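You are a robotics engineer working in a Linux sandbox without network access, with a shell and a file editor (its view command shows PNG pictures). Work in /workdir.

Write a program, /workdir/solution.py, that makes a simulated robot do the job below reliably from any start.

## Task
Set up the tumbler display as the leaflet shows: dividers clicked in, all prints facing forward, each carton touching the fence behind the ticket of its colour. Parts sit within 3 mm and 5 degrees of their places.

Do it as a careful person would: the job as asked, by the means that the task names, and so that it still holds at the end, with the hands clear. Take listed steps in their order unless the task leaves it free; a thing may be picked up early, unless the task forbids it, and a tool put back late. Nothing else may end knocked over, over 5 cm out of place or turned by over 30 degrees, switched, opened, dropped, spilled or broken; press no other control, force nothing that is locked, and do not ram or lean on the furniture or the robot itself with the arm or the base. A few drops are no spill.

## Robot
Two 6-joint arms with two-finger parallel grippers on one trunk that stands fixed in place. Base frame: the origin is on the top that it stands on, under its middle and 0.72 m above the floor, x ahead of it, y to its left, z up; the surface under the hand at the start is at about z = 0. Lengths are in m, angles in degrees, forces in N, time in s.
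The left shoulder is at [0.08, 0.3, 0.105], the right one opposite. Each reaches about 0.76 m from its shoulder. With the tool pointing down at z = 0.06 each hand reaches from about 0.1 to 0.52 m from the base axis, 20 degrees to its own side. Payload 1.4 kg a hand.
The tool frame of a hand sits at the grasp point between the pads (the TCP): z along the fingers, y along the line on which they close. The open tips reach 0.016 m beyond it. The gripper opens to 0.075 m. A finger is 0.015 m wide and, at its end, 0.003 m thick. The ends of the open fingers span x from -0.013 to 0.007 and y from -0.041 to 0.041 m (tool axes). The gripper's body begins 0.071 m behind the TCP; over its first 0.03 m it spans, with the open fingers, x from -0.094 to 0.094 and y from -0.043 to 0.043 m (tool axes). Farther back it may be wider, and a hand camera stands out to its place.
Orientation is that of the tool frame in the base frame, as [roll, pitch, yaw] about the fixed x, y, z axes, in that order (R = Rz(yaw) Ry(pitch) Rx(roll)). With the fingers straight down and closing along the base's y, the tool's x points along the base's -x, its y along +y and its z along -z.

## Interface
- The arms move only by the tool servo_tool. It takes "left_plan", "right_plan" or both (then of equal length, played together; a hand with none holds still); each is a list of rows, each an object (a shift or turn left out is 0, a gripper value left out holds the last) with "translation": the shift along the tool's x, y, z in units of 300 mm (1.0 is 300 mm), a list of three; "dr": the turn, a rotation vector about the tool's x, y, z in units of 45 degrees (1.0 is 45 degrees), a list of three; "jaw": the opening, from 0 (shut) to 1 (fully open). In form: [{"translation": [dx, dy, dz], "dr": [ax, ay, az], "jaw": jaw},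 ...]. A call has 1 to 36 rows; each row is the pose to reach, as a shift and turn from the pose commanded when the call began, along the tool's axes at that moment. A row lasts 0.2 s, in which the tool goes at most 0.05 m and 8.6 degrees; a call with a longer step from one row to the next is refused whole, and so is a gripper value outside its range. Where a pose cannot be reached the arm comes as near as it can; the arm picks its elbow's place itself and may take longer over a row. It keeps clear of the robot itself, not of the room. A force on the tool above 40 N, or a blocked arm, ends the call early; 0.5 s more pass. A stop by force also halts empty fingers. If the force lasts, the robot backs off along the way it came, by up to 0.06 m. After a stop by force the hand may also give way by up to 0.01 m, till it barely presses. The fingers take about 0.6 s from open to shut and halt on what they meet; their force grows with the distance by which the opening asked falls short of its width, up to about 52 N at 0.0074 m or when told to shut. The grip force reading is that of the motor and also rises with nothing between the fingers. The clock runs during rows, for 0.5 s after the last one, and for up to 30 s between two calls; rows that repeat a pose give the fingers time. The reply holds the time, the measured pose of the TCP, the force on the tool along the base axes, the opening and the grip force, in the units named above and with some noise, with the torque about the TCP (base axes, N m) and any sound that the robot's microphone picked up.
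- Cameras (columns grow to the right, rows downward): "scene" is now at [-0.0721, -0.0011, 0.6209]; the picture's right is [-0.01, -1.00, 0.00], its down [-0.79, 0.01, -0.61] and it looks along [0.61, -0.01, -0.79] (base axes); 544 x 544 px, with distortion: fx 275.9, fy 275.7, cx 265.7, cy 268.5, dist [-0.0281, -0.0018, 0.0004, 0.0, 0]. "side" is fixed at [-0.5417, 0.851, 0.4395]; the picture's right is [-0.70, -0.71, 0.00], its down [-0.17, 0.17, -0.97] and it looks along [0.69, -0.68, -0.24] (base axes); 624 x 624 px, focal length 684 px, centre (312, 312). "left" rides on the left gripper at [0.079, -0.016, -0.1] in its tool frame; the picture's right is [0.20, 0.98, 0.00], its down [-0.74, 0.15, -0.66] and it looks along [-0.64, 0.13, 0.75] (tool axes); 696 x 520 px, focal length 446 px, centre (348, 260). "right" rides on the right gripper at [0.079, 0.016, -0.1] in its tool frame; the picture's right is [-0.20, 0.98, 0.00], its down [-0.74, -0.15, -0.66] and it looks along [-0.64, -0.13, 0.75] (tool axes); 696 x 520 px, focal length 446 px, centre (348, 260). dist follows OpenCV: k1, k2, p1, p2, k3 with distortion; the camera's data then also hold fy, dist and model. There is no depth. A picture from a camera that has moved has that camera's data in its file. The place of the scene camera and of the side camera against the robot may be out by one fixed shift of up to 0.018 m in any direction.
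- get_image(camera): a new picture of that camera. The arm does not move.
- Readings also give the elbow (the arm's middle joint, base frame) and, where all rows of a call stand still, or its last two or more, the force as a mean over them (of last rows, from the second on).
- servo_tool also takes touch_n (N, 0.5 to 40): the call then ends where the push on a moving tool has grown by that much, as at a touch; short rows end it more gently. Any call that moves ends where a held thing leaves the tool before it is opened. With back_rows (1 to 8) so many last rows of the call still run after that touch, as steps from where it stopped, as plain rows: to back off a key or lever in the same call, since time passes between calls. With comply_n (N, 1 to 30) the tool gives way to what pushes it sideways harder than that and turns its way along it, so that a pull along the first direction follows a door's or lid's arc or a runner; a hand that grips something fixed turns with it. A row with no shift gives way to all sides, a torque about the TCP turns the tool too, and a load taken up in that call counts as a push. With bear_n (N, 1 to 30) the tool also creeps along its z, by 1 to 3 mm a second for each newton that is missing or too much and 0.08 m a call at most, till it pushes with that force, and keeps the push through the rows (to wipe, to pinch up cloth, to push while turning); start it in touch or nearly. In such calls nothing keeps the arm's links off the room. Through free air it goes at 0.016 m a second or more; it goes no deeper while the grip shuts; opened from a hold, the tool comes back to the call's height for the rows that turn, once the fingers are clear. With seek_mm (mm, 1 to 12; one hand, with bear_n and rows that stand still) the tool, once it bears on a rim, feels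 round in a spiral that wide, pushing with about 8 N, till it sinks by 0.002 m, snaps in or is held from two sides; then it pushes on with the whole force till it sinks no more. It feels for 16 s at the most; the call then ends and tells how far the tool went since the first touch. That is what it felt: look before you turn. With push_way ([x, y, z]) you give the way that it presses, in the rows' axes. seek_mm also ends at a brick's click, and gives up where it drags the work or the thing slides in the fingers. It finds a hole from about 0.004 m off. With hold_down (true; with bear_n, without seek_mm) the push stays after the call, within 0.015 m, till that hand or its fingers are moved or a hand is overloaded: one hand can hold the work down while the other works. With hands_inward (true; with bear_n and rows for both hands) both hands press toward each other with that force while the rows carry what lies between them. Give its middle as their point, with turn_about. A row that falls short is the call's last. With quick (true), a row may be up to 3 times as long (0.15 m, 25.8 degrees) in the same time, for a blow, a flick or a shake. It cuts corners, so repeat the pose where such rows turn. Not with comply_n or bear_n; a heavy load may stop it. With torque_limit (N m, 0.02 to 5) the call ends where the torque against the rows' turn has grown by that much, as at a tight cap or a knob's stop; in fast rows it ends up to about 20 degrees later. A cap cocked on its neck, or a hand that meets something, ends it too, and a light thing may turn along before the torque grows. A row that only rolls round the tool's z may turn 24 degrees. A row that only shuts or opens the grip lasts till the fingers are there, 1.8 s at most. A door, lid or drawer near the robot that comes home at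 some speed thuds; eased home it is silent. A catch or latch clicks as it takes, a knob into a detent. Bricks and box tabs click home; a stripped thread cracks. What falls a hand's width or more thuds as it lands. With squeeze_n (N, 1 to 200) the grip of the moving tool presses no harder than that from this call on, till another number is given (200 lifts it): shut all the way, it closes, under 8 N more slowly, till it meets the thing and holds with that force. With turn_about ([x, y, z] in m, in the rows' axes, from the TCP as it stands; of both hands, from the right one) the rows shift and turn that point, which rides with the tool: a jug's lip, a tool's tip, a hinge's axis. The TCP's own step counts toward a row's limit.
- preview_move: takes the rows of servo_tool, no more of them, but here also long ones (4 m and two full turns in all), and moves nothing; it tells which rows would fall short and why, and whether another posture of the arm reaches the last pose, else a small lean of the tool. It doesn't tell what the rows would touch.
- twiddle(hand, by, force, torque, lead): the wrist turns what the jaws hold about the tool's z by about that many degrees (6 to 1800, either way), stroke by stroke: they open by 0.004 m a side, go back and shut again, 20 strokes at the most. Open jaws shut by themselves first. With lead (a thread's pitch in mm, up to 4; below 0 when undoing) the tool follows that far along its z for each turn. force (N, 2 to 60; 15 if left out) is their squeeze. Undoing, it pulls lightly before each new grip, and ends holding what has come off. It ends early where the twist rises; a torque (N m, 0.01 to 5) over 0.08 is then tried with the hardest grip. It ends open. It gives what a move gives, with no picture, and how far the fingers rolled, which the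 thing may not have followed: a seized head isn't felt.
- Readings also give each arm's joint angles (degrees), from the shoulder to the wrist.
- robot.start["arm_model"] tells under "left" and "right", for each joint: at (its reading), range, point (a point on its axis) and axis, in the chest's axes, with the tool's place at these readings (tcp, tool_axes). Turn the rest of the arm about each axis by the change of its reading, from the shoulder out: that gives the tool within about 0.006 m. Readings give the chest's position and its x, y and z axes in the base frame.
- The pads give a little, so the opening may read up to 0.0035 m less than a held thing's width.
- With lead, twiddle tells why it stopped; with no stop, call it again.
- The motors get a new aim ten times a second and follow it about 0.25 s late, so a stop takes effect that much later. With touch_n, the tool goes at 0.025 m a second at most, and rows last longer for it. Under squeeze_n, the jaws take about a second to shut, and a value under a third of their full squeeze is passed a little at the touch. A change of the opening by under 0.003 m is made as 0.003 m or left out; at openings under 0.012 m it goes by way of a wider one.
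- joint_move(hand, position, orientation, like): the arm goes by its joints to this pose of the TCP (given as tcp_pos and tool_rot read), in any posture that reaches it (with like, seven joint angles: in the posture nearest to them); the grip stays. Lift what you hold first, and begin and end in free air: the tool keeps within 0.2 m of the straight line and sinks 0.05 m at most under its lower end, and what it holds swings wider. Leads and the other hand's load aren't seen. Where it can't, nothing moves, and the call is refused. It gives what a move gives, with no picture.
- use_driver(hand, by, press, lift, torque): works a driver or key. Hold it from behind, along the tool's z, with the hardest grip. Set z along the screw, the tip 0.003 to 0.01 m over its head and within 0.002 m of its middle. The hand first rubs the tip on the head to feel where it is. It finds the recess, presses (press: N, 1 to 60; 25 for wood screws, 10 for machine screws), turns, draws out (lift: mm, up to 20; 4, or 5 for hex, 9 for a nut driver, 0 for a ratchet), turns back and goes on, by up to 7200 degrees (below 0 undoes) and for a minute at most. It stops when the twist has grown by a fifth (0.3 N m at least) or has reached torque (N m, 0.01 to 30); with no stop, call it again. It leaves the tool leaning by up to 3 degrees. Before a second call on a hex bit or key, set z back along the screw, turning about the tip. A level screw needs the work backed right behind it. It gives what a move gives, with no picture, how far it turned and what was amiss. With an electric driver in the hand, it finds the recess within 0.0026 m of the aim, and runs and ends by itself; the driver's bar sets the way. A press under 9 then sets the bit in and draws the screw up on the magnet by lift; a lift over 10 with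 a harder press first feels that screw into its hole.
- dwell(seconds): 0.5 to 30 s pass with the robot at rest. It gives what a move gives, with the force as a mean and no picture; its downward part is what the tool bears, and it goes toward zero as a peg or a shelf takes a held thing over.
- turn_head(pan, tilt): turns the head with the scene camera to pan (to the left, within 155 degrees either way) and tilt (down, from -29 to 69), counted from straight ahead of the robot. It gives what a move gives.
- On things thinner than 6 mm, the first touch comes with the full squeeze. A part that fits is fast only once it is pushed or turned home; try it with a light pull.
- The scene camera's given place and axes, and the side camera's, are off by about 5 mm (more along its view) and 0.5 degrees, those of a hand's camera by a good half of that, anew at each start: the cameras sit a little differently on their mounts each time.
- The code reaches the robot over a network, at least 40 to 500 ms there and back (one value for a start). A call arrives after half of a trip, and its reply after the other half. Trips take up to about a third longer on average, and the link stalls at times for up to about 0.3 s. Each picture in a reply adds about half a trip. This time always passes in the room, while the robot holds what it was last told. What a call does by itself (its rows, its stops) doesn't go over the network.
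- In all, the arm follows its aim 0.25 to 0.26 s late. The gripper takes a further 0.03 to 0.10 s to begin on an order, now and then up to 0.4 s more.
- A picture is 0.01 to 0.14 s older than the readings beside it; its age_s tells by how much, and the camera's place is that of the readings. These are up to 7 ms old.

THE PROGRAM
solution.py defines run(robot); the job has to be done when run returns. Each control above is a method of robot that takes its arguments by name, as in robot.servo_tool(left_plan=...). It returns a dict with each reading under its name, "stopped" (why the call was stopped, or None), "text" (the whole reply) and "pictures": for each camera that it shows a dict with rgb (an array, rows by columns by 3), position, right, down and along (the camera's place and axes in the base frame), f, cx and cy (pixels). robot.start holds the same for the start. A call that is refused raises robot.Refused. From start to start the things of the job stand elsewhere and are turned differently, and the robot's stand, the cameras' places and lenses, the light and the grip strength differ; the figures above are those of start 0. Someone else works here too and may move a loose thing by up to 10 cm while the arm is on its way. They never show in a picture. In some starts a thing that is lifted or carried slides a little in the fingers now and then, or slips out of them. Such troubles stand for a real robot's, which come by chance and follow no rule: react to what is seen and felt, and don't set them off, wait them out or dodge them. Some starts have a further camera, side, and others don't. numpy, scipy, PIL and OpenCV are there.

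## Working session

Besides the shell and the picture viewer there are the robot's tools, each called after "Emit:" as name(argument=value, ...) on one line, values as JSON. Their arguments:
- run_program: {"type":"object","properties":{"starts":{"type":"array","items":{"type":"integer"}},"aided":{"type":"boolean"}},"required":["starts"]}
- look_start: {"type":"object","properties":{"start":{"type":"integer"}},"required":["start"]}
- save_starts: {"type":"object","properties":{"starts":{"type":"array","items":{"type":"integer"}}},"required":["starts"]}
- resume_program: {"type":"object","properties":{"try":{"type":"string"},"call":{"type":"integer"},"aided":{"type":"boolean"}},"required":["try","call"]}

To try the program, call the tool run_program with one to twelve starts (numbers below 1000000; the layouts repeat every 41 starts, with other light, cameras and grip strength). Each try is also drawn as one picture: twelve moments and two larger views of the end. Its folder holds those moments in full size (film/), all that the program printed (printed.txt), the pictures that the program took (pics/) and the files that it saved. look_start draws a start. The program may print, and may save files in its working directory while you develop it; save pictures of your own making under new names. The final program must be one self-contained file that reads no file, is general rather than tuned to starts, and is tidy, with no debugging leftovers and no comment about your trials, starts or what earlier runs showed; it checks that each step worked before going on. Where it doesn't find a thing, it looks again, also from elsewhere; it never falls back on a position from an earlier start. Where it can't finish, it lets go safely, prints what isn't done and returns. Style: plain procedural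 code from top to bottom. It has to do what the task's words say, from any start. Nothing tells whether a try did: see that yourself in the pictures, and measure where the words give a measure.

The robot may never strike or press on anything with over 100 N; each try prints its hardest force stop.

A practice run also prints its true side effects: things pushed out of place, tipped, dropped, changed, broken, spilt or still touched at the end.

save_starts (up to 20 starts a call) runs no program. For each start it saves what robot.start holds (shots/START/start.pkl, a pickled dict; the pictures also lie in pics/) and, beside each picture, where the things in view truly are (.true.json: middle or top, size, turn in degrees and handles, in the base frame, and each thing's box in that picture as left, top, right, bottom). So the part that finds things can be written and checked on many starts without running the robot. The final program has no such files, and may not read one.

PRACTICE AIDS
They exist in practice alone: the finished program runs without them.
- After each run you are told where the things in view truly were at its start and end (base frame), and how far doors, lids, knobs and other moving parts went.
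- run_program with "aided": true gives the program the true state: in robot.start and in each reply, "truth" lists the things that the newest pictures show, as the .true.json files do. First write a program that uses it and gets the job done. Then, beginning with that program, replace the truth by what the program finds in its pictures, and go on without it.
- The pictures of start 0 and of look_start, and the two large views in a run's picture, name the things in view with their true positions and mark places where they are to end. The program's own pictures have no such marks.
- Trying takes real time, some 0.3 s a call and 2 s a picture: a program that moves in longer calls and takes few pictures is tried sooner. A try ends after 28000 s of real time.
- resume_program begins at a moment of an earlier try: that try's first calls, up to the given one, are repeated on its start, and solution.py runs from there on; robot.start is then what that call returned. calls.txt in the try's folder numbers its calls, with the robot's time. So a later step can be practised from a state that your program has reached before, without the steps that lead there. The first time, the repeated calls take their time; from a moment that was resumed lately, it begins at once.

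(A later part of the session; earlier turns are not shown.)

```bash
cd /workdir; cat src/d_belief* src/e_motion*
```

```text
# ---------------------------------------------------------------- what is known of the room
# A Kalman filter holds the errors of the arms' joints and the poses of the cameras and the things.
# Each thing rides on another ('on'): on the table (None), a rack, the deck or a hand.

THINGS = {}
ARMS = {}
WORLD = {'robot': None, 'errors': np.zeros((0, 0)), 'unknown': [], 'stuck': []}
JOINT_ERRORS = np.array([0.8, 0.7, 1.2, 1.6, 1.4, 2.6]) * DEG
JOINT_DRIFT = np.array([0.2, 0.2, 0.25, 0.35, 0.35, 0.35]) * DEG
TOOL_DRIFT = 3.5 * MM
# Usual doubts, in mm along and degrees about the three axes.
IN_HAND = (1.0, 0.3, 1.0, 0.3, 1.0, 0.3)
SLID = (8, 0.3, 10, 0.5, 7, 0.5)
SWUNG = (12, 0.3, 12, 0.5, 25, 0.5)
ON_TABLE = (2, 2, 0, 0, 0, 1.5)
IN_SLOT = (0.5, 0.5, 0.5, 2.5, 0.5, 0.3)
# Mass (kg) and its middle for the links, by the frame that they ride in; how far each joint bends for a N m.
MASSES = {1: (1.5, (0, 0, 0.13)), 2: (1.0, (-0.02, 0, 0.13)), 3: (0.45, (-0.04, 0, 0.04)), 5: (0.9, (0, 0, 0.05))}
FLEX = np.array([0.05, 0.06, 0.2, 0.3, 0.5, 0.5]) * DEG


def new_slot():
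    WORLD['errors'] = np.pad(WORLD['errors'], (0, 6))
    return slice(len(WORLD['errors']) - 6, len(WORLD['errors']))


def doubt(name, sizes):
    """Adds to the uncertainty of a thing: mm along and degrees about its own axes; on the table, the base frame's."""
    thing = THINGS[name]
    A = np.kron(np.eye(2), thing['at'][:3, :3].T) if thing['on'] is None else np.eye(6)
    WORLD['errors'][thing['slot'], thing['slot']] += A @ np.diag((np.array(sizes) * np.repeat([MM, DEG], 3)) ** 2) @ A.T


def set_thing(name, on, at, sizes, **more):
    """Puts a thing at a pose on another, with this uncertainty."""
    if name not in THINGS:
        THINGS[name] = {'slot': new_slot(), 'shape': None, 'kind': None}
    THINGS[name].update(on=on, at=at, **more)
    WORLD['errors'][THINGS[name]['slot']] = WORLD['errors'][:, THINGS[name]['slot']] = 0
    doubt(name, sizes)


def displace(name, v, sizes):
    """Allows for a thing having been moved by about v, along and about its own axes."""
    THINGS[name]['at'] = THINGS[name]['at'] @ nudge(v)
    doubt(name, sizes)


def sag(hand, q):
    """How far the joints bend, unseen by their motors, under the arm's weight."""
    frames, J = joint_frames(hand, q), jacobian(hand, q)
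    torque = np.zeros(np.shape(q))
    for k, (mass, middle) in MASSES.items():
        lever = carry(frames[k], np.array([middle])) - frames[6][..., None, :3, 3]
        rise = J[..., 2, :] + J[..., 3, :] * lever[..., 1] - J[..., 4, :] * lever[..., 0]
        torque -= 9.81 * mass * rise * (np.arange(6) <= k)
    return FLEX * torque


def true_angles(hand):
    return ARMS[hand]['q'] + ARMS[hand]['bias'] + sag(hand, ARMS[hand]['q'])


def motor_angles(hand, q):
    return q - ARMS[hand]['bias'] - sag(hand, q)


def pose_of(name):
    if name is None:
        return np.eye(4)
    if name in HANDS:
        return fk(name, true_angles(name))
    return pose_of(THINGS[name]['on']) @ THINGS[name]['at']


def outward(T):
    """Turns small shifts and turns in the frame T into those of the outer frame."""
    R = T[:3, :3]
    return np.block([[R, np.cross(T[:3, 3], R.T).T], [np.zeros((3, 3)), R]])


def errors_of(name):
    """How each error in the filter shifts and turns a thing, in the base frame."""
    if name is None:
        return np.zeros((6, len(WORLD['errors'])))
    if name in HANDS:
        A = errors_of(None)
        A[:, ARMS[name]['slot']] = outward(shift(*pose_of(name)[:3, 3])) @ jacobian(name, true_angles(name))
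        return A
    A = errors_of(THINGS[name]['on'])
    A[:, THINGS[name]['slot']] = outward(pose_of(name))
    return A


def boxes_of(names):
    return [box(pose_of(name), *part) for name in names if THINGS[name]['shape']
            for part in THINGS[name]['shape']['blocks']]


def riders_of(name):
    return [part for part, thing in THINGS.items() if thing['on'] == name and thing['kind']]


def slid(name, sizes):
    """Allows for a held part having moved between the pads, by mm and degrees along the tool's axes."""
    A, slot = outward(inv(THINGS[name]['at'])), THINGS[name]['slot']
    WORLD['errors'][slot, slot] += A @ np.diag((np.array(sizes) * np.repeat([MM, DEG], 3)) ** 2) @ A.T


def locate(view, name, widely=True):
    """Looks for a thing in a view, near where it should be, and learns from it. Tells whether it is there.
    A held part counts as having slid if it fits clearly better that way."""
    camera, here = view['camera'], pose_of(name)
    T = inv(pose_of(camera)) @ here
    A = outward(inv(here)) @ (errors_of(name) - errors_of(camera))
    boxes = [(to_box @ here, half) for to_box, half in boxes_of(THINGS)]
    model = joined([(THINGS[name]['shape'], np.eye(4))]
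                   + [(THINGS[part]['shape'], THINGS[part]['at']) for part in riders_of(name) if name != 'deck'])
    fits = []
    for sliding in (False, True):
        P = WORLD['errors'].copy()
        spread = np.linalg.cholesky(A @ P @ A.T + np.diag(np.repeat([0.05 * MM, 0.03 * DEG], 3) ** 2))
        z, info, share, seen = fit(view, model, T, spread, boxes) if widely else refine(view, model, T, spread, np.zeros(6), boxes)
        fits.append((share - (0.003 + 0.35 / (seen + 8)) * z @ z - sliding * (0.04 + 7 / (seen + 1)), P, spread, z, info, share, seen))
        if sliding or THINGS[name]['on'] not in HANDS or not THINGS[name]['kind'] or fits[0][0] > 0.88:
            break
        slid(name, SLID)
    _, P, spread, z, info, share, seen = max(fits, key=lambda f: f[0])
    found = (share - 0.45) * seen ** 0.5 >= 1.6 and seen >= 18 and z @ z < 40
    WORLD['errors'] = fits[0][1]
    DEV.located(view, name + '~' * (P is not fits[0][1]), model, T, T @ nudge(spread @ z), boxes, share, seen, z, found)  #D
    if found:
        gain = P @ A.T @ inv(spread).T
        for _ in range(2):
            left = twist(inv(T) @ (T @ nudge(spread @ z))) - twist(inv(T) @ inv(pose_of(camera)) @ pose_of(name))
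            change = gain @ np.linalg.solve(spread, left)
            for thing in THINGS.values():
                thing['at'] = thing['at'] @ nudge(change[thing['slot']])
            for arm in ARMS.values():
                arm['bias'] = arm['bias'] + change[arm['slot']]
        WORLD['errors'] = P - gain @ (np.eye(6) - inv(info)) @ gain.T
    return found


def take_view(eye):
    """A picture from the scene camera or from a hand's. The joints' errors drift as an arm moves."""
    view = make_view(WORLD['robot'].get_image(camera=eye)['pictures'][eye])
    view['camera'], view['bare'] = eye + ' camera', view['free'].copy()
    if eye in HANDS:
        ARMS[eye]['q'] = angles_near(eye, view['T'] @ inv(camera_mount(eye)), ARMS[eye]['q'])
        mask_fingers(view, THINGS[view['camera']]['at'], ARMS[eye]['width'])
    else:
        THINGS['head']['at'] = view['T']
    for hand, arm in ARMS.items():
        moved = norm(arm['q'] - arm['seen']) / DEG
        J = jacobian(hand, arm['q'])
        spread = np.c_[np.diag(JOINT_DRIFT), np.linalg.solve(J.T @ J + 1e-4 * np.eye(6), J[:3].T) * TOOL_DRIFT * min(1, moved / 30)]
        WORLD['errors'][arm['slot'], arm['slot']] += spread @ spread.T * (0.15 * (moved > 0.2) + min(1, moved / 30))
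        arm['seen'] = arm['q']
        if hand != eye:
            centres, radii = arm_balls(hand, true_angles(hand), hand_balls(hand, arm['width']))
            mask_balls(view, carry(inv(pose_of(view['camera'])), centres), radii)
    return view
# ---------------------------------------------------------------- moving an arm

ROOM = [box(shift(z=-1), (4000, 4000, 1000)), box(shift(-0.04), (150, 80, 700)), box(np.eye(4), (100, 100, 100))]
PARKED = {hand: np.array([-25 * SIDE[hand], -30, 72, 48, 0, 0]) * DEG for hand in HANDS}
STIFFNESS = np.array([80, 80, 80, 10, 10, 10])
SHORT = 'the arm did not get there'
EMPTY = 0.0012
WEIGHT = {'header': 0.45, 'carton': 1.0}
RESERVE = np.array([0, 0, 6, 0, 6, 0]) * DEG
FRICTION = np.array([0.12, 0.25, 0.14, 0.16, 0.18, 0.16]) * DEG


class Trouble(Exception):
    """A step did not work."""


def other(hand):
    return HANDS[1 - HANDS.index(hand)]


def read(reply):
    for hand, arm in ARMS.items():
        R = Rotation.from_euler('xyz', reply[hand + '_tool_rot'], degrees=True).as_matrix()
        q = (np.array(reply[hand + '_joint angles'])[[0, 1, 3, 4, 5, 6]] - (0, 0, 0, 0, 90, 0)) * DEG
        q[[0, 4, 5]] *= SIDE[hand]
        arm['q'] = angles_near(hand, pose(R, reply[hand + '_tcp_pos']), q)
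        arm['width'] = reply[hand + '_gripper_width']
        arm['force'] = np.array(reply[hand + '_contact_force'])


def check_grips():
    """Notes a part that has left the fingers as lost somewhere under them."""
    for hand in HANDS:
        for name in riders_of(hand):
            if ARMS[hand]['width'] < max(EMPTY, SIZE[THINGS[name]['kind']][1] * MM - 0.008):
                here = pose_of(name)
                set_thing(name, None, place(*here[:2, 3], yaw_of(here)), ON_TABLE, lost=True)
                raise Trouble(f'the {name} slipped out of the fingers')


def send(hand, aims, opening=None, **options):
    """Gives the motors these angles, a row each. Tells why the arm stopped early, if it did.
    After a row that fell short, the aim is known only roughly until the arm next rests in free air."""
    arm = ARMS[hand]
    for first in range(0, len(aims), 36):
        part = aims[first:first + 36]
        steps = [twist(inv(fk(hand, arm['aim'])) @ T) for T in fk(hand, part)]
        rows = [{'translation': list(v[:3] / 0.3), 'dr': list(v[3:] / (45 * DEG))} for v in steps]
        if opening is not None:
            rows[0]['jaw'] = float(np.clip(opening / OPENING, 0, 1))
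        reply = WORLD['robot'].servo_tool(**{hand + '_plan': rows}, **options)
        DEV.sent(hand, part, opening, options, reply)  #D
        read(reply)
        short = re.search(r'out of reach.*?row (\d+)', reply['text'])
        if reply['stopped']:
            arm['aim'] = arm['q']
        elif short:
            arm.update(aim=np.vstack([arm['aim'], part])[:int(short[1]) + 1][-2:].mean(0), adrift=True)
        else:
            arm['aim'] = part[-1]
        arm['heard'] += reply['text']
        check_grips()
        if reply['stopped'] or short:
            DEV.say('  stopped:', reply['stopped'], [x for x in reply['text'].splitlines() if 'short' in x])  #D
            return reply['stopped'] or SHORT
    return None


def in_rows(hand, way, step, angle):
    """Spaces rows along a finely sampled way, so that the tool goes at most a step and an angle from row to row."""
    D = inv(fk(hand, way[:-1])) @ fk(hand, way[1:])
    turns = Rotation.from_matrix(D[:, :3, :3]).magnitude()
    count = np.r_[0, np.cumsum(np.maximum(norm(D[:, :3, 3], axis=1) / step, turns / (angle * DEG)) + 1e-6)]
    marks = np.linspace(0, count[-1], int(count[-1]) + 2)[1:]
    return np.stack([np.interp(marks, count, angles) for angles in way.T], 1)


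def drive(hand, way, step=0.008, angle=3, pushes=0, **options):
    """Takes the arm through true joint angles. The soft joints' aim leads by their friction and by their load:
    what the hand holds, and the pushes that it is to give (forces, and torques about the origin)."""
    arm, tools = ARMS[hand], fk(hand, way)
    pushes = pushes + np.zeros((len(way), 6))
    for name in riders_of(hand):
        kind = THINGS[name]['kind']
        middle = (tools @ THINGS[name]['at'] @ shift(z=SIZE[kind][2] * MM / 2))[:, :3, 3]
        pushes += np.c_[0 * middle + (0, 0, 1), np.cross(middle, (0, 0, 1))] * WEIGHT.get(kind, 0)
    pushes[:, 3:] -= np.cross(tools[:, :3, 3], pushes[:, :3])
    way = motor_angles(hand, way) + arm['trim'] + np.einsum('nij,ni->nj', jacobian(hand, way), pushes) / STIFFNESS
    aims = [arm['aim']]
    for before, now in zip(np.vstack([arm['aim'] - FRICTION * arm['lead'], way]), way):
        arm['lead'] = np.clip(arm['lead'] + (now - before) / (0.06 * DEG), -1, 1)
        aims.append(np.clip(now + FRICTION * arm['lead'], LOW - RESERVE, HIGH + RESERVE))
    return send(hand, in_rows(hand, np.array(aims), step, angle), **options)


def reach(hand, T):
    """Joint angles for tool poses. Where the wrist cannot bend far enough, the tool leans outward about its TCP."""
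    for _ in range(4):
        q = ik(hand, T)
        over = np.clip(q[..., 3] - ARMS[hand]['bias'][3] - HIGH[3] + DEG, 0, 6 * DEG)
        axis = shift(*T[..., :3, 3].T) @ turn(2, q[..., 0])
        T = axis @ turn(1, -0.7 * over) @ inv(axis) @ T
    return q


def between(A, B):
    """Poses along the straight line from A to B."""
    v = twist(inv(A) @ B)
    count = int(max(norm(v[:3]) / (4 * MM), norm(v[3:]) / DEG)) + 3
    return A @ small_moves(np.linspace(0, 1, count + 1)[1:, None] * v)


def glide(hand, goals, step=0.008, pushes=None, **options):
    """Takes the tool along straight lines through these poses, each with its push. With pushes, the first
    pose is where it should be already."""
    if pushes is None:
        goals, pushes = [pose_of(hand)] + goals, np.zeros((len(goals) + 1, 6))
    lines = [between(A, B) for A, B in zip(goals, goals[1:])]
    way = reach(hand, np.concatenate(lines))
    if slack(way).min() < -7:
        raise Trouble('a pose is out of reach')
    pushes = np.vstack([np.linspace(a, b, len(line) + 1)[1:] for a, b, line in zip(pushes, pushes[1:], lines)])
    return drive(hand, way, step, pushes=pushes, **options)


def settle(hand, goal, point):
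    """Takes the tool through free air to a pose, and trims the aim until the readings put a point that rides with
    the tool (base frame, at that pose) in its place."""
    arm = ARMS[hand]
    for _ in range(5):
        stop = glide(hand, [pose_of(hand), goal], 0.005, np.zeros((2, 6)))
        if stop and 'left the tool' not in stop:
            raise Trouble('the hand met something')
        miss = carry(pose_of(hand) @ inv(goal), point[None])[0] - point
        DEV.say('    settle', f(miss), g(arm['trim'] / DEG, 2))  #D
        if norm(miss) < 0.001:
            break
        arm['trim'] = np.clip(arm['trim'] + 0.7 * (ik(hand, goal) - true_angles(hand)), -0.8 * DEG, 0.8 * DEG)


def push(force, T):
    """A force along the axes of the frame T at its origin, as a force and a torque about the base frame's."""
    force = T[:3, :3] @ force
    return np.r_[force, np.cross(T[:3, 3], force)]


def grip(hand, opening, squeeze=200):
    """Opens or shuts the fingers. Tells why they stopped early, if they did."""
    return send(hand, np.array([ARMS[hand]['aim']] * 3), opening, squeeze_n=squeeze)


def obstacles(*left_out):
    """Boxes for all that stands in the room, but for these things."""
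    standing = [name for name, thing in THINGS.items() if thing['on'] not in HANDS and name not in left_out]
    zones = [box(pose_of(name), *zone) for name in standing for zone in KEEP_OUT.get(THINGS[name]['kind'], [])]
    return ROOM + boxes_of(standing) + zones + WORLD['unknown']


def load_balls(name):
    """Balls along the edges of a held thing, in the tool's frame."""
    points = THINGS[name]['shape']['points']
    points = points[np.unique(np.round(points / 0.025), axis=0, return_index=True)[1]]
    return np.c_[carry(THINGS[name]['at'], points), np.full(len(points), 0.003)]


def arm_boxes(hand, q):
    """The room that the other arm must leave to this one."""
    frames = joint_frames(hand, q)
    return [box(shift(*BASE[hand]), (130, 130, 150), (0, 0, -105)), box(frames[1], (150, 150, 350), (0, 0, -10)),
            box(frames[2], (170, 140, 330), (-20, 0, -10)), box(frames[6], (260, 150, 300), (5, 0, -260))]


def clearance(hand, q, at_tool, boxes, others=True, leeway=0):
    """How far the arm at these angles is from the boxes and, with some leeway, from what the robot keeps free
    round itself. The other arm counts as it stands, or as parked."""
    centres, radii = arm_balls(hand, q, at_tool)
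    tool, size = centres[..., -len(at_tool):, :], at_tool[:, 3]
    foot = tool - BASE[hand]
    foot[..., 2] = np.maximum(foot[..., 2], 0)
    frames = joint_frames(hand, q)
    least = ((frames[4][..., :3, 3] - BASE[hand]) * frames[0][..., :3, 0]).sum(-1) - 0.03
    upper = carry(inv(frames[1]), tool)
    upper[..., 2] -= np.clip(upper[..., 2], 0, UPPER)
    least = np.minimum(least, (np.minimum(norm(foot, axis=-1) - 0.07, norm(upper, axis=-1) - 0.055) - size).min(-1))
    rest = true_angles(other(hand)) if others else PARKED[other(hand)]
    least = np.minimum(least, gap(centres, radii, arm_boxes(other(hand), rest)))
    return np.minimum(least + leeway, gap(centres, radii, boxes))


def find_way(hand, start, goal, at_tool, boxes):
    """A way between two sets of joint angles that keeps clear of the room, and how clear it is all along."""
    ends = np.array([start, goal])
    leeway = max(0, 0.024 - clearance(hand, ends, at_tool, []).min())
    need = min(0.015, clearance(hand, ends, at_tool, boxes, leeway=leeway).min() - 0.003)
    marks = np.r_[np.linspace(0, 1, 10)[1:] ** 2, np.linspace(1, 2, 9)[1:], 3 - np.linspace(1, 0, 10)[1:] ** 2]
    blend = np.maximum(0, 1 - np.abs(marks[:, None] - np.arange(4)))
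    for scatters in ((0, 25, 15, 8, 30, 12, 6), (50, 30, 15, 8, 20, 10, 4), (70, 40, 25, 12, 30, 15, 6)) * 2:
        best = np.linspace(start, goal, 4)
        for attempt, scatter in enumerate(scatters):
            ways = np.repeat(best[None], 70 if scatter else 1, 0)
            noise = RANDOM.normal(size=(len(ways) - 1, 2, 6)) * 0.6 + RANDOM.normal(size=(len(ways) - 1, 1, 6)) * 0.8
            ways[1:, 1:3] = np.clip(ways[1:, 1:3] + noise * scatter * DEG * (0.5, 0.8, 0.8, 1, 0.6, 0.6),
                                    LOW + 6 * DEG, HIGH - 6 * DEG)
            gaps = clearance(hand, blend @ ways, at_tool, boxes, leeway=leeway)
            lengths = norm(np.diff(blend @ ways, axis=1, prepend=ways[:, :1]), axis=-1)
            risk = 2500 * np.maximum(0, 0.045 - gaps) ** 2 + 2000 * np.maximum(0, need + 0.001 - gaps)
            best = ways[(lengths * (1 + risk) + 0.02 * risk).sum(1).argmin()]
            way = np.vstack([np.linspace(a, b, 40, endpoint=False) for a, b in zip(best, best[1:])] + [goal])
            gaps = clearance(hand, way, at_tool, boxes, leeway=leeway)
            if gaps.min() >= need and (attempt >= 3 or gaps[20:-20].min() > 0.027):
                DEV.say('    travel', hand, attempt, 'gap', g(gaps[[0, 30, 60, 90, -1]] / MM, 0), g(gaps.min() / MM), g(goal / DEG, 0), g(leeway / MM, 0))  #D
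                return way, gaps
    DEV.say('  no way', hand, g(gaps[::10] / MM, 0), g(start / DEG, 0), g(goal / DEG, 0))  #D
    raise Trouble('there is no clear way for the arm')


def travel(hand, goal, opening=None, wary=False):
    """Takes the arm to these true joint angles. The fingers shut to an opening before it, or open to it after.
    If wary, it stops short of a goal where the room is tight. Tells whether it went all the way."""
    arm = ARMS[hand]
    if opening is not None and opening < arm['width'] - 0.002:
        grip(hand, opening)
    at_tool = np.vstack([hand_balls(hand, arm['width'])] + [load_balls(name) for name in riders_of(hand)])
    arm['trim'] = np.zeros(6)
    for attempt in range(3):
        way, gaps = find_way(hand, true_angles(hand), goal, at_tool, obstacles() + boxes_of(riders_of(other(hand))))
        count = np.flatnonzero(gaps > 0.028).max(initial=0) + 1 if wary and gaps[-1] < 0.018 else len(way)
        stop = drive(hand, way[:count], np.clip(gaps[:count] * 0.9, 0.012, 0.044), 7.5)
        lag = twist(inv(fk(hand, arm['aim'])) @ fk(hand, arm['q']))
        arrived = not stop and norm(lag[:3]) < 0.014 and norm(lag[3:]) < 5 * DEG
        if arm.pop('adrift', False) or not (arrived or stop):
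            arm['aim'] = arm['q'] + FRICTION * arm['lead']
        if arrived:
            break
        if attempt == 2 or stop not in (None, SHORT):
            raise Trouble(stop or SHORT)
    if opening is not None and opening > arm['width'] + 0.002 and count == len(way):
        grip(hand, opening)
    return count == len(way)


def parked(hand):
    return np.abs(true_angles(hand) - PARKED[hand]).max() < 10 * DEG


def park(hand):
    if not parked(hand):
        travel(hand, PARKED[hand])
```

```bash
cd /workdir; cat src/f_looking* src/c_vision*; sed -n 1,200p src/a_geometry.py
```

```text
# ---------------------------------------------------------------- looking at things

# How squarely a camera is to look at a thing's front or back, from and to.
ANYHOW, FACE_ON, EDGE_ON = (0, 1), (0.47, 1), (0, 0.4)


def look(eyes, *names):
    """Looks for these things with these cameras, the best view of each first; gives those that were found."""
    views, found = [take_view(eye) for eye in eyes], set()
    for name in names:
        for view in sorted(views, key=lambda view: blur(view, pose_of(view['camera']), name, boxes_of(THINGS))):
            if locate(view, name):
                found.add(name)
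                if 'votes' in THINGS[name]:
                    read_print(view, name)
    return found


def blur(view, camera, name, boxes, balls=None):
    """About how many mm a thing's pose stays in doubt after a picture from a camera at this pose.
    Across a carton's lane, where it can't be felt, the doubt counts more."""
    here, model = pose_of(name), THINGS[name]['shape']
    T = inv(camera) @ here
    some = {key: model[key][::1 + len(model['points']) // 300] for key in ('points', 'ways')}
    k, uv, normals = in_sight(view, some, T, [(to_box @ here, half) for to_box, half in boxes])
    points = carry(T, some['points'][k])
    if balls is not None:
        centres, rays = carry(inv(camera), balls[0]), points / norm(points, axis=1)[:, None]
        along = np.clip(rays @ centres.T, 0, norm(points, axis=1)[:, None])
        free = (norm(along[..., None] * rays[:, None] - centres, axis=-1) > balls[1] + 0.005).all(1)
        points, normals = points[free], normals[free]
    a = np.c_[normals, -(normals * points[:, :2]).sum(1) / points[:, 2]] * view['K'][0, 0] / points[:, 2:] * MM
    J = np.c_[a, np.cross(points - T[:3, 3], a) / 0.06]
    doubts = inv(J.T @ J / (1 + len(J) / 150) + np.eye(6) / 100)
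    across = T[:3, 0] @ doubts[:3, :3] @ T[:3, 0] * (name in CARTONS)
    return (np.trace(doubts) + 12 * across) ** 0.5 + 0.2 * len(some['points']) / (len(J) + 5)


def viewpoint(hand, names, facing, others=True):
    """How good the best safe view of these things is for a hand's camera (less is better), and the joint angles
    for it. The other arm counts as it stands, or as parked."""
    target = carry(pose_of(names[0]), THINGS[names[0]]['shape']['points']).mean(0)[None]
    q = RANDOM.uniform(LOW + 10 * DEG, HIGH - 10 * DEG, (100000, 6))
    q[:, 0] = np.arctan2(*(target[0] - BASE[hand])[1::-1]) + RANDOM.uniform(-1, 1, len(q))
    q[:, 3] = np.clip(RANDOM.uniform(90, 210, len(q)) * DEG - q[:, 1] - q[:, 2], LOW[3] + 0.15, HIGH[3] - 0.15)
    cameras = fk(hand, q) @ camera_mount(hand)
    x, y, z = carry(inv(cameras), target)[:, 0].T
    square = np.abs((cameras[:, :3, 3] - target) @ pose_of(names[0])[:3, 1]) / norm([x, y, z], axis=0)
    q = q[(square >= facing[0]) & (square <= facing[1]) & (np.abs(x) < 0.45 * z) & (np.abs(y + 0.2 * z) < 0.3 * z)
          & (z > 0.16) & (z < 0.55)][:4000]
    rest = true_angles(other(hand)) if others else PARKED[other(hand)]
    room = clearance(hand, q, hand_balls(hand, OPENING), obstacles() + boxes_of(riders_of(other(hand))), others)
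    room *= gap(*arm_balls(hand, q, hand_balls(hand, OPENING)), arm_boxes(other(hand), rest)) > 0.06
    q = q[room > max(0.012, min(0.04, 0.7 * room.max(initial=0)))][:200 if others else 80]
    view = {'K': ARMS[hand]['K'], 'free': np.pad(np.full((480, 656), 9.0), 20)}
    mask_fingers(view, camera_mount(hand), OPENING)
    balls = arm_balls(other(hand), rest, hand_balls(other(hand), ARMS[other(hand)]['width']))
    boxes = [b for b in boxes_of(THINGS) if gap(target[None], 0, [b]) < 0.2]
    costs = [sum(blur(view, camera, name, boxes, balls) for name in names) for camera in fk(hand, q) @ camera_mount(hand)]
    costs += 0.15 * norm(q - true_angles(hand), axis=1)
    DEV.say('    watch', hand, names, len(q), g(np.sort(costs)[:3], 2))  #D
    return (costs.min(), q[costs.argmin()]) if len(q) else (np.inf, None)


def best_eyes(name, facing):
    """The hands, the one first whose camera sees a part and its base better; one that is at work is preferred."""
    return sorted(HANDS, key=lambda hand: viewpoint(hand, (name, THINGS[name]['on']), facing, False)[0] * (1 + 0.3 * parked(hand)))


def watch(hand, *names, facing=ANYHOW):
    """Takes a hand to where its camera has a good view of these things. Tells whether there is such a place."""
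    _, q = viewpoint(hand, names, facing)
    if q is not None:
        travel(hand, q, OPENING)
    return q is not None


def approach(hand, goal, name, opening=None):
    """Takes the tool to a pose near a thing. Where the room is tight, it looks from a little way off first."""
    at = inv(pose_of(name)) @ goal
    if not travel(hand, reach(hand, goal), opening, wary=True):
        look([hand], THINGS[name]['on'] or name)
        travel(hand, reach(hand, pose_of(name) @ at), opening)

# ---------------------------------------------------------------- fitting shapes to pictures

WAYS = 8
FINGER_PARTS = [[(5, 0, 16), (6.3, 3, 16), (-7, 0, 16), (-7, 3, 16), (6.3, 7.5, -11), (6.3, 0, -11), (-29, 0, -11)],
                [(6.3, 7.5, -11), (6.3, 0, -11), (-29, 0, -11), (6.5, 29, -62), (6.5, 0, -62), (-70, 0, -62)]]


def make_view(picture):
    """Prepares a picture: straightened, with the distance to the nearest edge of each direction
    and with the depth up to which each pixel has a free view."""
    rgb = np.ascontiguousarray(picture['rgb'], np.uint8)
    K = np.array([[picture['f'], 0, picture['cx']], [0, picture.get('fy', picture['f']), picture['cy']], [0, 0, 1]])
    clear = np.zeros(rgb.shape[:2], np.uint8)
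    clear[4:-4, 4:-4] = 1
    if picture.get('dist') is not None:
        rgb, clear = (cv2.undistort(a, K, np.array(picture['dist'], float)) for a in (rgb, clear))
    smooth = cv2.GaussianBlur(rgb.astype(np.float32), (0, 0), 0.8)
    tone = np.sqrt(smooth + 12) * 0.2
    gx, gy = cv2.Sobel(tone, -1, 1, 0) / 4, cv2.Sobel(tone, -1, 0, 1) / 4
    best = (gx * gx + gy * gy).argmax(2)[..., None]
    gx, gy = (np.take_along_axis(g, best, 2)[..., 0] for g in (gx, gy))
    weak = max(0.03, 3.5 * np.median(np.hypot(gx, gy)))
    edge = cv2.Canny((gx * 4000).astype(np.int16), (gy * 4000).astype(np.int16), weak * 4000, weak * 6500,
                     L2gradient=True) > 0
    way = np.arctan2(gy, gx) * WAYS / np.pi
    far = [cv2.distanceTransform((~(edge & (np.abs((way - k + WAYS / 2) % WAYS - WAYS / 2) < 0.85))).astype(np.uint8),
                                 cv2.DIST_L2, 3) for k in range(WAYS)]
    T = pose(np.c_[picture['right'], picture['down'], picture['along']], picture['position'])
    return {'rgb': smooth, 'tone': tone, 'far': np.stack(far), 'weak': weak, 'K': K, 'T': T,
            'free': clear * np.float32(9)}


def project(view, points):
    """Pixels of points that are given in the camera's frame."""
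    return points[..., :2] / np.maximum(points[..., 2:], 0.005) * np.diag(view['K'])[:2] + view['K'][:2, 2]


def pixel(image, uv):
    """The image's values at these pixels; the border stands for what lies outside."""
    u = np.clip(np.rint(uv[..., 0]), 0, image.shape[1] - 1).astype(int)
    v = np.clip(np.rint(uv[..., 1]), 0, image.shape[0] - 1).astype(int)
    return image[v, u]


def mask_fingers(view, mount, width):
    mask = np.zeros(view['free'].shape, np.uint8)
    for part in FINGER_PARTS:
        for side in (-1, 1):
            corners = (np.array(part) * MM + (0, width / 2, 0)) * (1, side, 1)
            cv2.fillConvexPoly(mask, cv2.convexHull(project(view, carry(inv(mount), corners)).astype(np.int32)), 1)
    mask[455:] = 1
    view['free'][cv2.dilate(mask, np.ones((9, 9))) > 0] = 0


def mask_balls(view, centres, radii):
    """Marks what lies behind these balls (in the camera's frame) as hidden."""
    depth = np.full_like(view['free'], 9)
    for k in np.argsort(-centres[:, 2]):
        if centres[k, 2] > 0.5 * norm(centres[k]):
            size = view['K'][0, 0] * (radii[k] + 0.004) * norm(centres[k]) / centres[k, 2] ** 2
            cv2.circle(depth, project(view, centres[k]).astype(int).tolist(), int(size) + 1, centres[k, 2], -1)
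    view['free'] = np.minimum(view['free'], depth)


def hidden(points, eye, boxes):
    """Which of the points the boxes hide from the eye."""
    out = np.zeros(len(points), bool)
    for to_box, half in boxes:
        p = carry(to_box, points)
        ray = carry(to_box, eye[None]) - p + 1e-12
        a, b = (0.0001 - half - p) / ray, (half - 0.0001 - p) / ray
        enter, leave = np.minimum(a, b).max(1), np.maximum(a, b).min(1)
        out |= (enter < leave) & (leave > 0) & (enter < 1)
    return out


def small_moves(v):
    """Poses for many shifts v[:, :3] and rotation vectors v[:, 3:]."""
    T = shift(*v[:, :3].T)
    T[:, :3, :3] = Rotation.from_rotvec(v[:, 3:]).as_matrix()
    return T


def in_sight(view, model, T, boxes):
    """The model's points that the camera can see with the thing at T, in its frame: which, where, and normals."""
    points = carry(T, model['points'])
    uv = project(view, points)
    along = project(view, points + model['ways'] @ T[:3, :3].T * MM) - uv
    normals = along[:, ::-1] * (1, -1) / (norm(along, axis=1)[:, None] + 1e-9)
    seen = (points[:, 2] > 0.02) & (points[:, 2] < pixel(view['free'], uv))
    seen &= norm(along, axis=1) * points[:, 2] > 0.135 * MM * view['K'][0, 0]
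    seen[seen] = ~hidden(model['points'][seen], inv(T)[:3, 3], boxes)
    return np.flatnonzero(seen), uv[seen], normals[seen]


def edge_offsets(view, uv, normals, dark, reach):
    """How far along its normal each point lies from an edge in the picture, and whether there is one."""
    steps = np.arange(-reach - 1.5, reach + 1.6, 0.5)
    at = (uv[:, None] + steps[:, None] * normals[:, None]).astype(np.float32)
    side = (normals[:, None, ::-1] * (1.2, -1.2)).astype(np.float32)
    line = sum(cv2.remap(view['tone'], at + k * side, None, cv2.INTER_LINEAR, borderMode=cv2.BORDER_REPLICATE)
               for k in (-1, 0, 1)) / 3
    change = line[:, 4:] - line[:, :-4]
    strength = np.where(dark[:, None], -change.mean(2), np.sqrt((change ** 2).mean(2)))
    steps, mid = steps[3:-3], strength[:, 1:-1]
    peak = (mid >= strength[:, :-2]) & (mid > strength[:, 2:]) & (mid > 0.6 * view['weak'])
    k = (peak * np.sqrt(np.abs(mid)) * np.exp(-(steps / reach) ** 2)).argmax(1)
    rows = np.arange(len(k))
    a, b, c = strength[rows, k], strength[rows, k + 1], strength[rows, k + 2]
    return steps[k] + np.clip(0.25 * (a - c) / (a - 2 * b + c - 1e-9), -0.5, 0.5), peak[rows, k]


def refine(view, model, T, spread, z, boxes):
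    """Draws the model onto the edges near it. The pose is T moved by spread @ z, with z of unit variance."""
    info, share, count = np.eye(len(z)), 0.0, 0
    for reach in (5, 3.5, 2.5, 2):
        now = T @ nudge(spread @ z)
        k, uv, normals = in_sight(view, model, now, boxes)
        if len(k) < 8:
            return z, info, 0.0, 0
        offsets, found = edge_offsets(view, uv, normals, model['dark'][k], reach)
        tries = T @ small_moves((z + 0.001 * np.eye(len(z))) @ spread.T)
        J = ((project(view, carry(tries, model['points'][k])) - uv) * normals).sum(2).T / 0.001
        step = np.zeros(len(z))
        for _ in range(4):
            miss = offsets - J @ step
            weight = found / (1 + (miss * 4 / reach) ** 2) / (1 + len(k) / 150)
            info = np.eye(len(z)) + J.T @ (J * weight[:, None])
            step = np.linalg.solve(info, J.T @ (weight * offsets) - z)
        z = z + step
        share, count = np.mean(found * np.exp(-(offsets - J @ step) ** 2 / 2)), len(k)
    return z, info, share, count


def fit(view, model, T, spread, boxes):
    """Finds a thing near the pose T in the camera's frame; the columns of spread are its likely errors.
    The boxes, in the thing's frame, may hide it. Gives z, its information, the share of the
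    edge points that were found and their number."""
    n = spread.shape[1]
    k, uv, normals = in_sight(view, model, T, boxes)
    if len(k) < 8:
        return np.zeros(n), np.eye(n), 0.0, 0
    some = RANDOM.permutation(len(k))[:160]
    points = model['points'][k[some]].astype(np.float32)
    ways = np.rint(np.arctan2(normals[some, 1], normals[some, 0]) * WAYS / np.pi).astype(int) % WAYS
    J = (project(view, carry(T @ small_moves(0.01 * spread.T), points)) - uv[some]).reshape(n, -1) / 0.01
    sizes, axes = np.linalg.eigh(J @ J.T / len(some))
    sizes = np.sqrt(np.maximum(sizes, 1e-9))
    axes, sizes = axes[:, sizes > 0.5], sizes[sizes > 0.5]
    rows, columns = view['free'].shape
    caution = 0.003 + 0.35 / len(k)
    far = np.where(view['free'] > carry(T, points)[:, 2].mean(), view['far'], -1).reshape(-1, columns)
    Z, blur = np.zeros((1, len(sizes))), max(sizes.max(initial=0), 2.0)
    scatter, many = np.full(len(sizes), 1.3), 3000 if blur > 8 else 600
    while blur > 2:
        blur = max(min(blur * 0.5, 16), 2)
        Z = np.vstack([Z, Z[RANDOM.integers(len(Z), size=many)] + RANDOM.normal(size=(many, len(sizes))) * scatter])
        at = project(view, carry((T @ small_moves(Z @ (spread @ axes).T)).astype(np.float32), points))
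        at[..., 1] = np.clip(at[..., 1], 0, rows - 1) + ways * rows
        distance = pixel(far, at)
        score = np.where(distance < 0, 0.3, np.maximum(0, 1 - distance / (2 * blur))).mean(1) - caution * (Z * Z).sum(1)
        order = np.argsort(-score)[:300]
        kept = []
        for i in order:
            if len(kept) < 12 and all(norm((Z[i] - Z[j]) * sizes) > blur for j in kept):
                kept.append(i)
        Z, scatter, many = Z[kept], np.minimum(0.55 * blur / sizes, 0.7), 1200
    fits = [refine(view, model, T, spread, axes @ z, boxes) for z in Z[:4]]
    return max(fits, key=lambda f: f[2] * min(1, f[3] / len(k)) ** 0.5 - caution * f[0] @ f[0])


def finger_shape(hand, width):
    """The edges of the two fingers that stand out against the room in the hand's camera, in the tool's frame."""
    edges = []
    for side in (-1, 1):
        lines = [((6.1, 3.4, 12.5), (6.3, 7, -8)), ((6.3, 8.9, -14.5), (6.5, 19, -39))]
        if side * SIDE[hand] * 0.01625 < width / 2 - 0.004:
            lines += [((2.8, 0, 16.1), (-4.9, 0, 16)), ((-9.7, 0.1, 12.5), (-38.9, 1.1, -23.2))]
        for k, line in enumerate(lines):
            line = (np.array(line) + (0, width / 2 / MM, 0)) * (1, side, 1)
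            edges.append(line[::side if k > 1 else -side])
    return shape([], [], 1.5, edges)

import re
from contextlib import suppress
from functools import partial

import cv2
import numpy as np
from numpy.linalg import inv, norm
from scipy.ndimage import grey_erosion
from scipy.optimize import linear_sum_assignment
from scipy.spatial.transform import Rotation

MM, DEG = 0.001, np.pi / 180
RANDOM = np.random.default_rng(1)

# ---------------------------------------------------------------- poses


def turn(axis, angle):
    """The pose (or poses) turned about the x, y or z axis."""
    angle = np.asarray(angle, float)
    T = np.zeros(angle.shape + (4, 4))
    i, j = (axis + 1) % 3, (axis + 2) % 3
    T[..., axis, axis] = T[..., 3, 3] = 1
    T[..., i, i] = T[..., j, j] = np.cos(angle)
    T[..., j, i] = np.sin(angle)
    T[..., i, j] = -np.sin(angle)
    return T


def shift(x=0.0, y=0.0, z=0.0):
    p = np.stack(np.broadcast_arrays(x, y, z), -1)
    T = np.zeros(p.shape[:-1] + (4, 4)) + np.eye(4)
    T[..., :3, 3] = p
    return T


def place(x, y, yaw, z=0.0):
    return shift(x, y, z) @ turn(2, yaw)


def pose(R, p):
    T = np.eye(4)
    T[:3, :3], T[:3, 3] = Rotation.from_matrix(R).as_matrix(), p
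    return T


def nudge(v):
    """The pose for a shift v[:3] and a rotation vector v[3:]."""
    T = shift(*v[:3])
    T[:3, :3] = Rotation.from_rotvec(v[3:]).as_matrix()
    return T


def twist(T):
    """The shift and the rotation vector of a pose."""
    return np.r_[T[:3, 3], Rotation.from_matrix(T[:3, :3]).as_rotvec()]


def carry(T, points):
    return points @ np.swapaxes(T[..., :3, :3], -1, -2) + T[..., None, :3, 3]


def yaw_of(T):
    return np.arctan2(T[..., 1, 0], T[..., 0, 0])


def wrap(angle):
    return (angle + np.pi) % (2 * np.pi) - np.pi


# ---------------------------------------------------------------- the arms

HANDS = ('left', 'right')
SIDE = {'left': -1, 'right': 1}
BASE = {'left': np.array([0.06, 0.3, 0.105]), 'right': np.array([0.06, -0.3, 0.105])}
SHOULDER, UPPER, FORE, WRIST, BEND = 0.02, 0.264, 0.25224, 0.0745, 0.24005
TOOL = np.array([0.044, 0.0, 0.1657])
LOW = np.array([-148, -88, 22, -88, -80, -118]) * DEG
HIGH = np.array([148, 118, 175, 88, 80, 118]) * DEG
OPENING = 0.075


def joint_frames(hand, q):
    """The frame after each of the six joints, and then the tool."""
    q = np.moveaxis(np.asarray(q, float), -1, 0)
    frames = [shift(*BASE[hand]) @ turn(2, q[0])]
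    frames.append(frames[-1] @ shift(SHOULDER) @ turn(1, q[1]))
    frames.append(frames[-1] @ shift(z=UPPER) @ turn(1, q[2] - BEND))
    frames.append(frames[-1] @ shift(z=FORE) @ turn(1, q[3] + BEND))
    frames.append(frames[-1] @ shift(z=WRIST) @ turn(0, q[4]))
    frames.append(frames[-1] @ turn(2, q[5]))
    return frames + [frames[-1] @ shift(*TOOL)]


def fk(hand, q):
    return joint_frames(hand, q)[6]


def ik(hand, T):
    """Joint angles for tool poses. A pose out of reach gives an elbow beyond its limit."""
    R = T[..., :3, :3]
    w = T[..., :3, 3] - R @ TOOL - BASE[hand]
    pan = np.arctan2(w[..., 1], w[..., 0])
    M = turn(2, -pan)[..., :3, :3] @ R
    pitch = np.arctan2(M[..., 0, 2], M[..., 2, 2]) % (2 * np.pi)
    r = np.hypot(w[..., 0], w[..., 1]) - SHOULDER - WRIST * np.sin(pitch)
    z = w[..., 2] - WRIST * np.cos(pitch)
    elbow = np.arccos(np.clip((r * r + z * z - UPPER ** 2 - FORE ** 2) / (2 * UPPER * FORE), -1, 1))
    lift = np.arctan2(r, z) - np.arctan2(FORE * np.sin(elbow), UPPER + FORE * np.cos(elbow))
    return np.stack([pan, lift, elbow + BEND, pitch - lift - elbow - BEND,
                     -np.arcsin(np.clip(M[..., 1, 2], -1, 1)), np.arctan2(M[..., 1, 0], M[..., 1, 1])], -1)


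def jacobian(hand, q):
    """Shift and turn of the tool, along the base axes, for a turn of each joint."""
    frames = joint_frames(hand, q)
    axes = np.stack([F[..., :3, k] for F, k in zip(frames, (2, 1, 1, 1, 0, 2))], -2)
    levers = frames[6][..., None, :3, 3] - np.stack([F[..., :3, 3] for F in frames[:6]], -2)
    return np.swapaxes(np.concatenate([np.cross(axes, levers), axes], -1), -1, -2)


def angles_near(hand, T, q):
    """The joint angles for the tool pose T that lie next to q."""
    weight = np.repeat([1, 0.1], 3)
    for _ in range(2):
        now = fk(hand, q)
        miss = np.r_[T[:3, 3] - now[:3, 3], twist(T @ inv(now))[3:]] * weight
        J = jacobian(hand, q) * weight[:, None]
        q = q + np.linalg.solve(J.T @ J + 1e-5 * np.eye(6), J.T @ miss)
    return q


def slack(q):
    """Degrees that are left to the nearest joint limit."""
    return np.minimum(q - LOW, HIGH - q).min(-1) / DEG


def camera_mount(hand):
    s = SIDE[hand]
    R = [[-0.2029 * s, -0.7386, -0.6429], [0.9792, -0.153 * s, -0.1332 * s], [0, -0.6565, 0.7543]]
    return pose(R, (0.0787, 0.01625 * s, -0.1))


# Balls (x, y, z, radius in mm) that cover the links, by the frame that they ride in.
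LINK_BALLS = {1: [(0, 0, 70, 48), (0, 0, 130, 48), (0, 0, 190, 48), (0, 0, 264, 62)],
              2: [(-40, 0, 50, 50), (-32, 0, 105, 40), (-22, 0, 155, 40), (-11, 0, 205, 40), (0, 0, 252, 48)],
              3: [(-50, 0, 74, 38), (-72, 0, 74, 36), (-45, 0, 30, 30)]}
FINGER_BALLS = [(1, 0, 11, 5), (1, 1, 0, 6), (-8, 1, 0, 5), (0, 2, -15, 8), (-16, 2, -15, 8), (-27, 1, -16, 5),
                (-3, 6, -32, 11), (-27, 6, -32, 11), (-40, 2, -31, 6), (-6, 11, -52, 14), (-30, 11, -52, 14), (-48, 11, -55, 14)]
FINGERS = 2 * len(FINGER_BALLS)


def hand_balls(hand, width):
    s = SIDE[hand]
    balls = [(x, k * (y + width / 2 / MM), z, r) for x, y, z, r in FINGER_BALLS for k in (-1, 1)]
    balls += [(x, y, -81, 21) for x in (-11, -44, -77) for y in (-28, 0, 28)]
    balls += [(-85, y, -80, 12) for y in (-35, -12, 12, 35)] + [(-44, 0, z, 32) for z in (-115, -145, -175, -195)]
    balls += [(88, 18 * s, -113, 21), (58, 14 * s, -117, 12), (34, 10 * s, -119, 12), (8, 6 * s, -120, 12)]
    return np.array(balls) * MM


def arm_balls(hand, q, at_tool):
    """Centres and radii of the balls of a whole arm, with the given ones at its tool."""
    frames = joint_frames(hand, q)
    parts = [(frames[k], np.array(b) * MM) for k, b in LINK_BALLS.items()] + [(frames[6], at_tool)]
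    return np.concatenate([carry(T, b[:, :3]) for T, b in parts], -2), np.concatenate([b[:, 3] for _, b in parts])


def box(T, size, at=(0, 0, 0)):
    """A box of a size in mm that stands on the point `at` (mm) of the frame T."""
    half = np.array(size) * MM / 2
    return inv(T @ shift(*np.array(at) * MM) @ shift(z=half[2])), half


def gap(centres, radii, boxes):
    """The least distance between each set of balls and the boxes."""
    points = np.ascontiguousarray(centres.reshape(-1, 3).T, np.float32)
    least = np.ones(points.shape[1], np.float32)
    for to_box, half in boxes:
        to_box = to_box.astype(np.float32)
        d = np.abs(to_box[:3, :3] @ points + to_box[:3, 3:]) - half[:, None].astype(np.float32)
        out = np.maximum(d, 0)
        least = np.minimum(least, np.sqrt((out * out).sum(0)) + np.minimum(d.max(0), 0))
    return (least.reshape(centres.shape[:-1]) - radii).min(-1)
```

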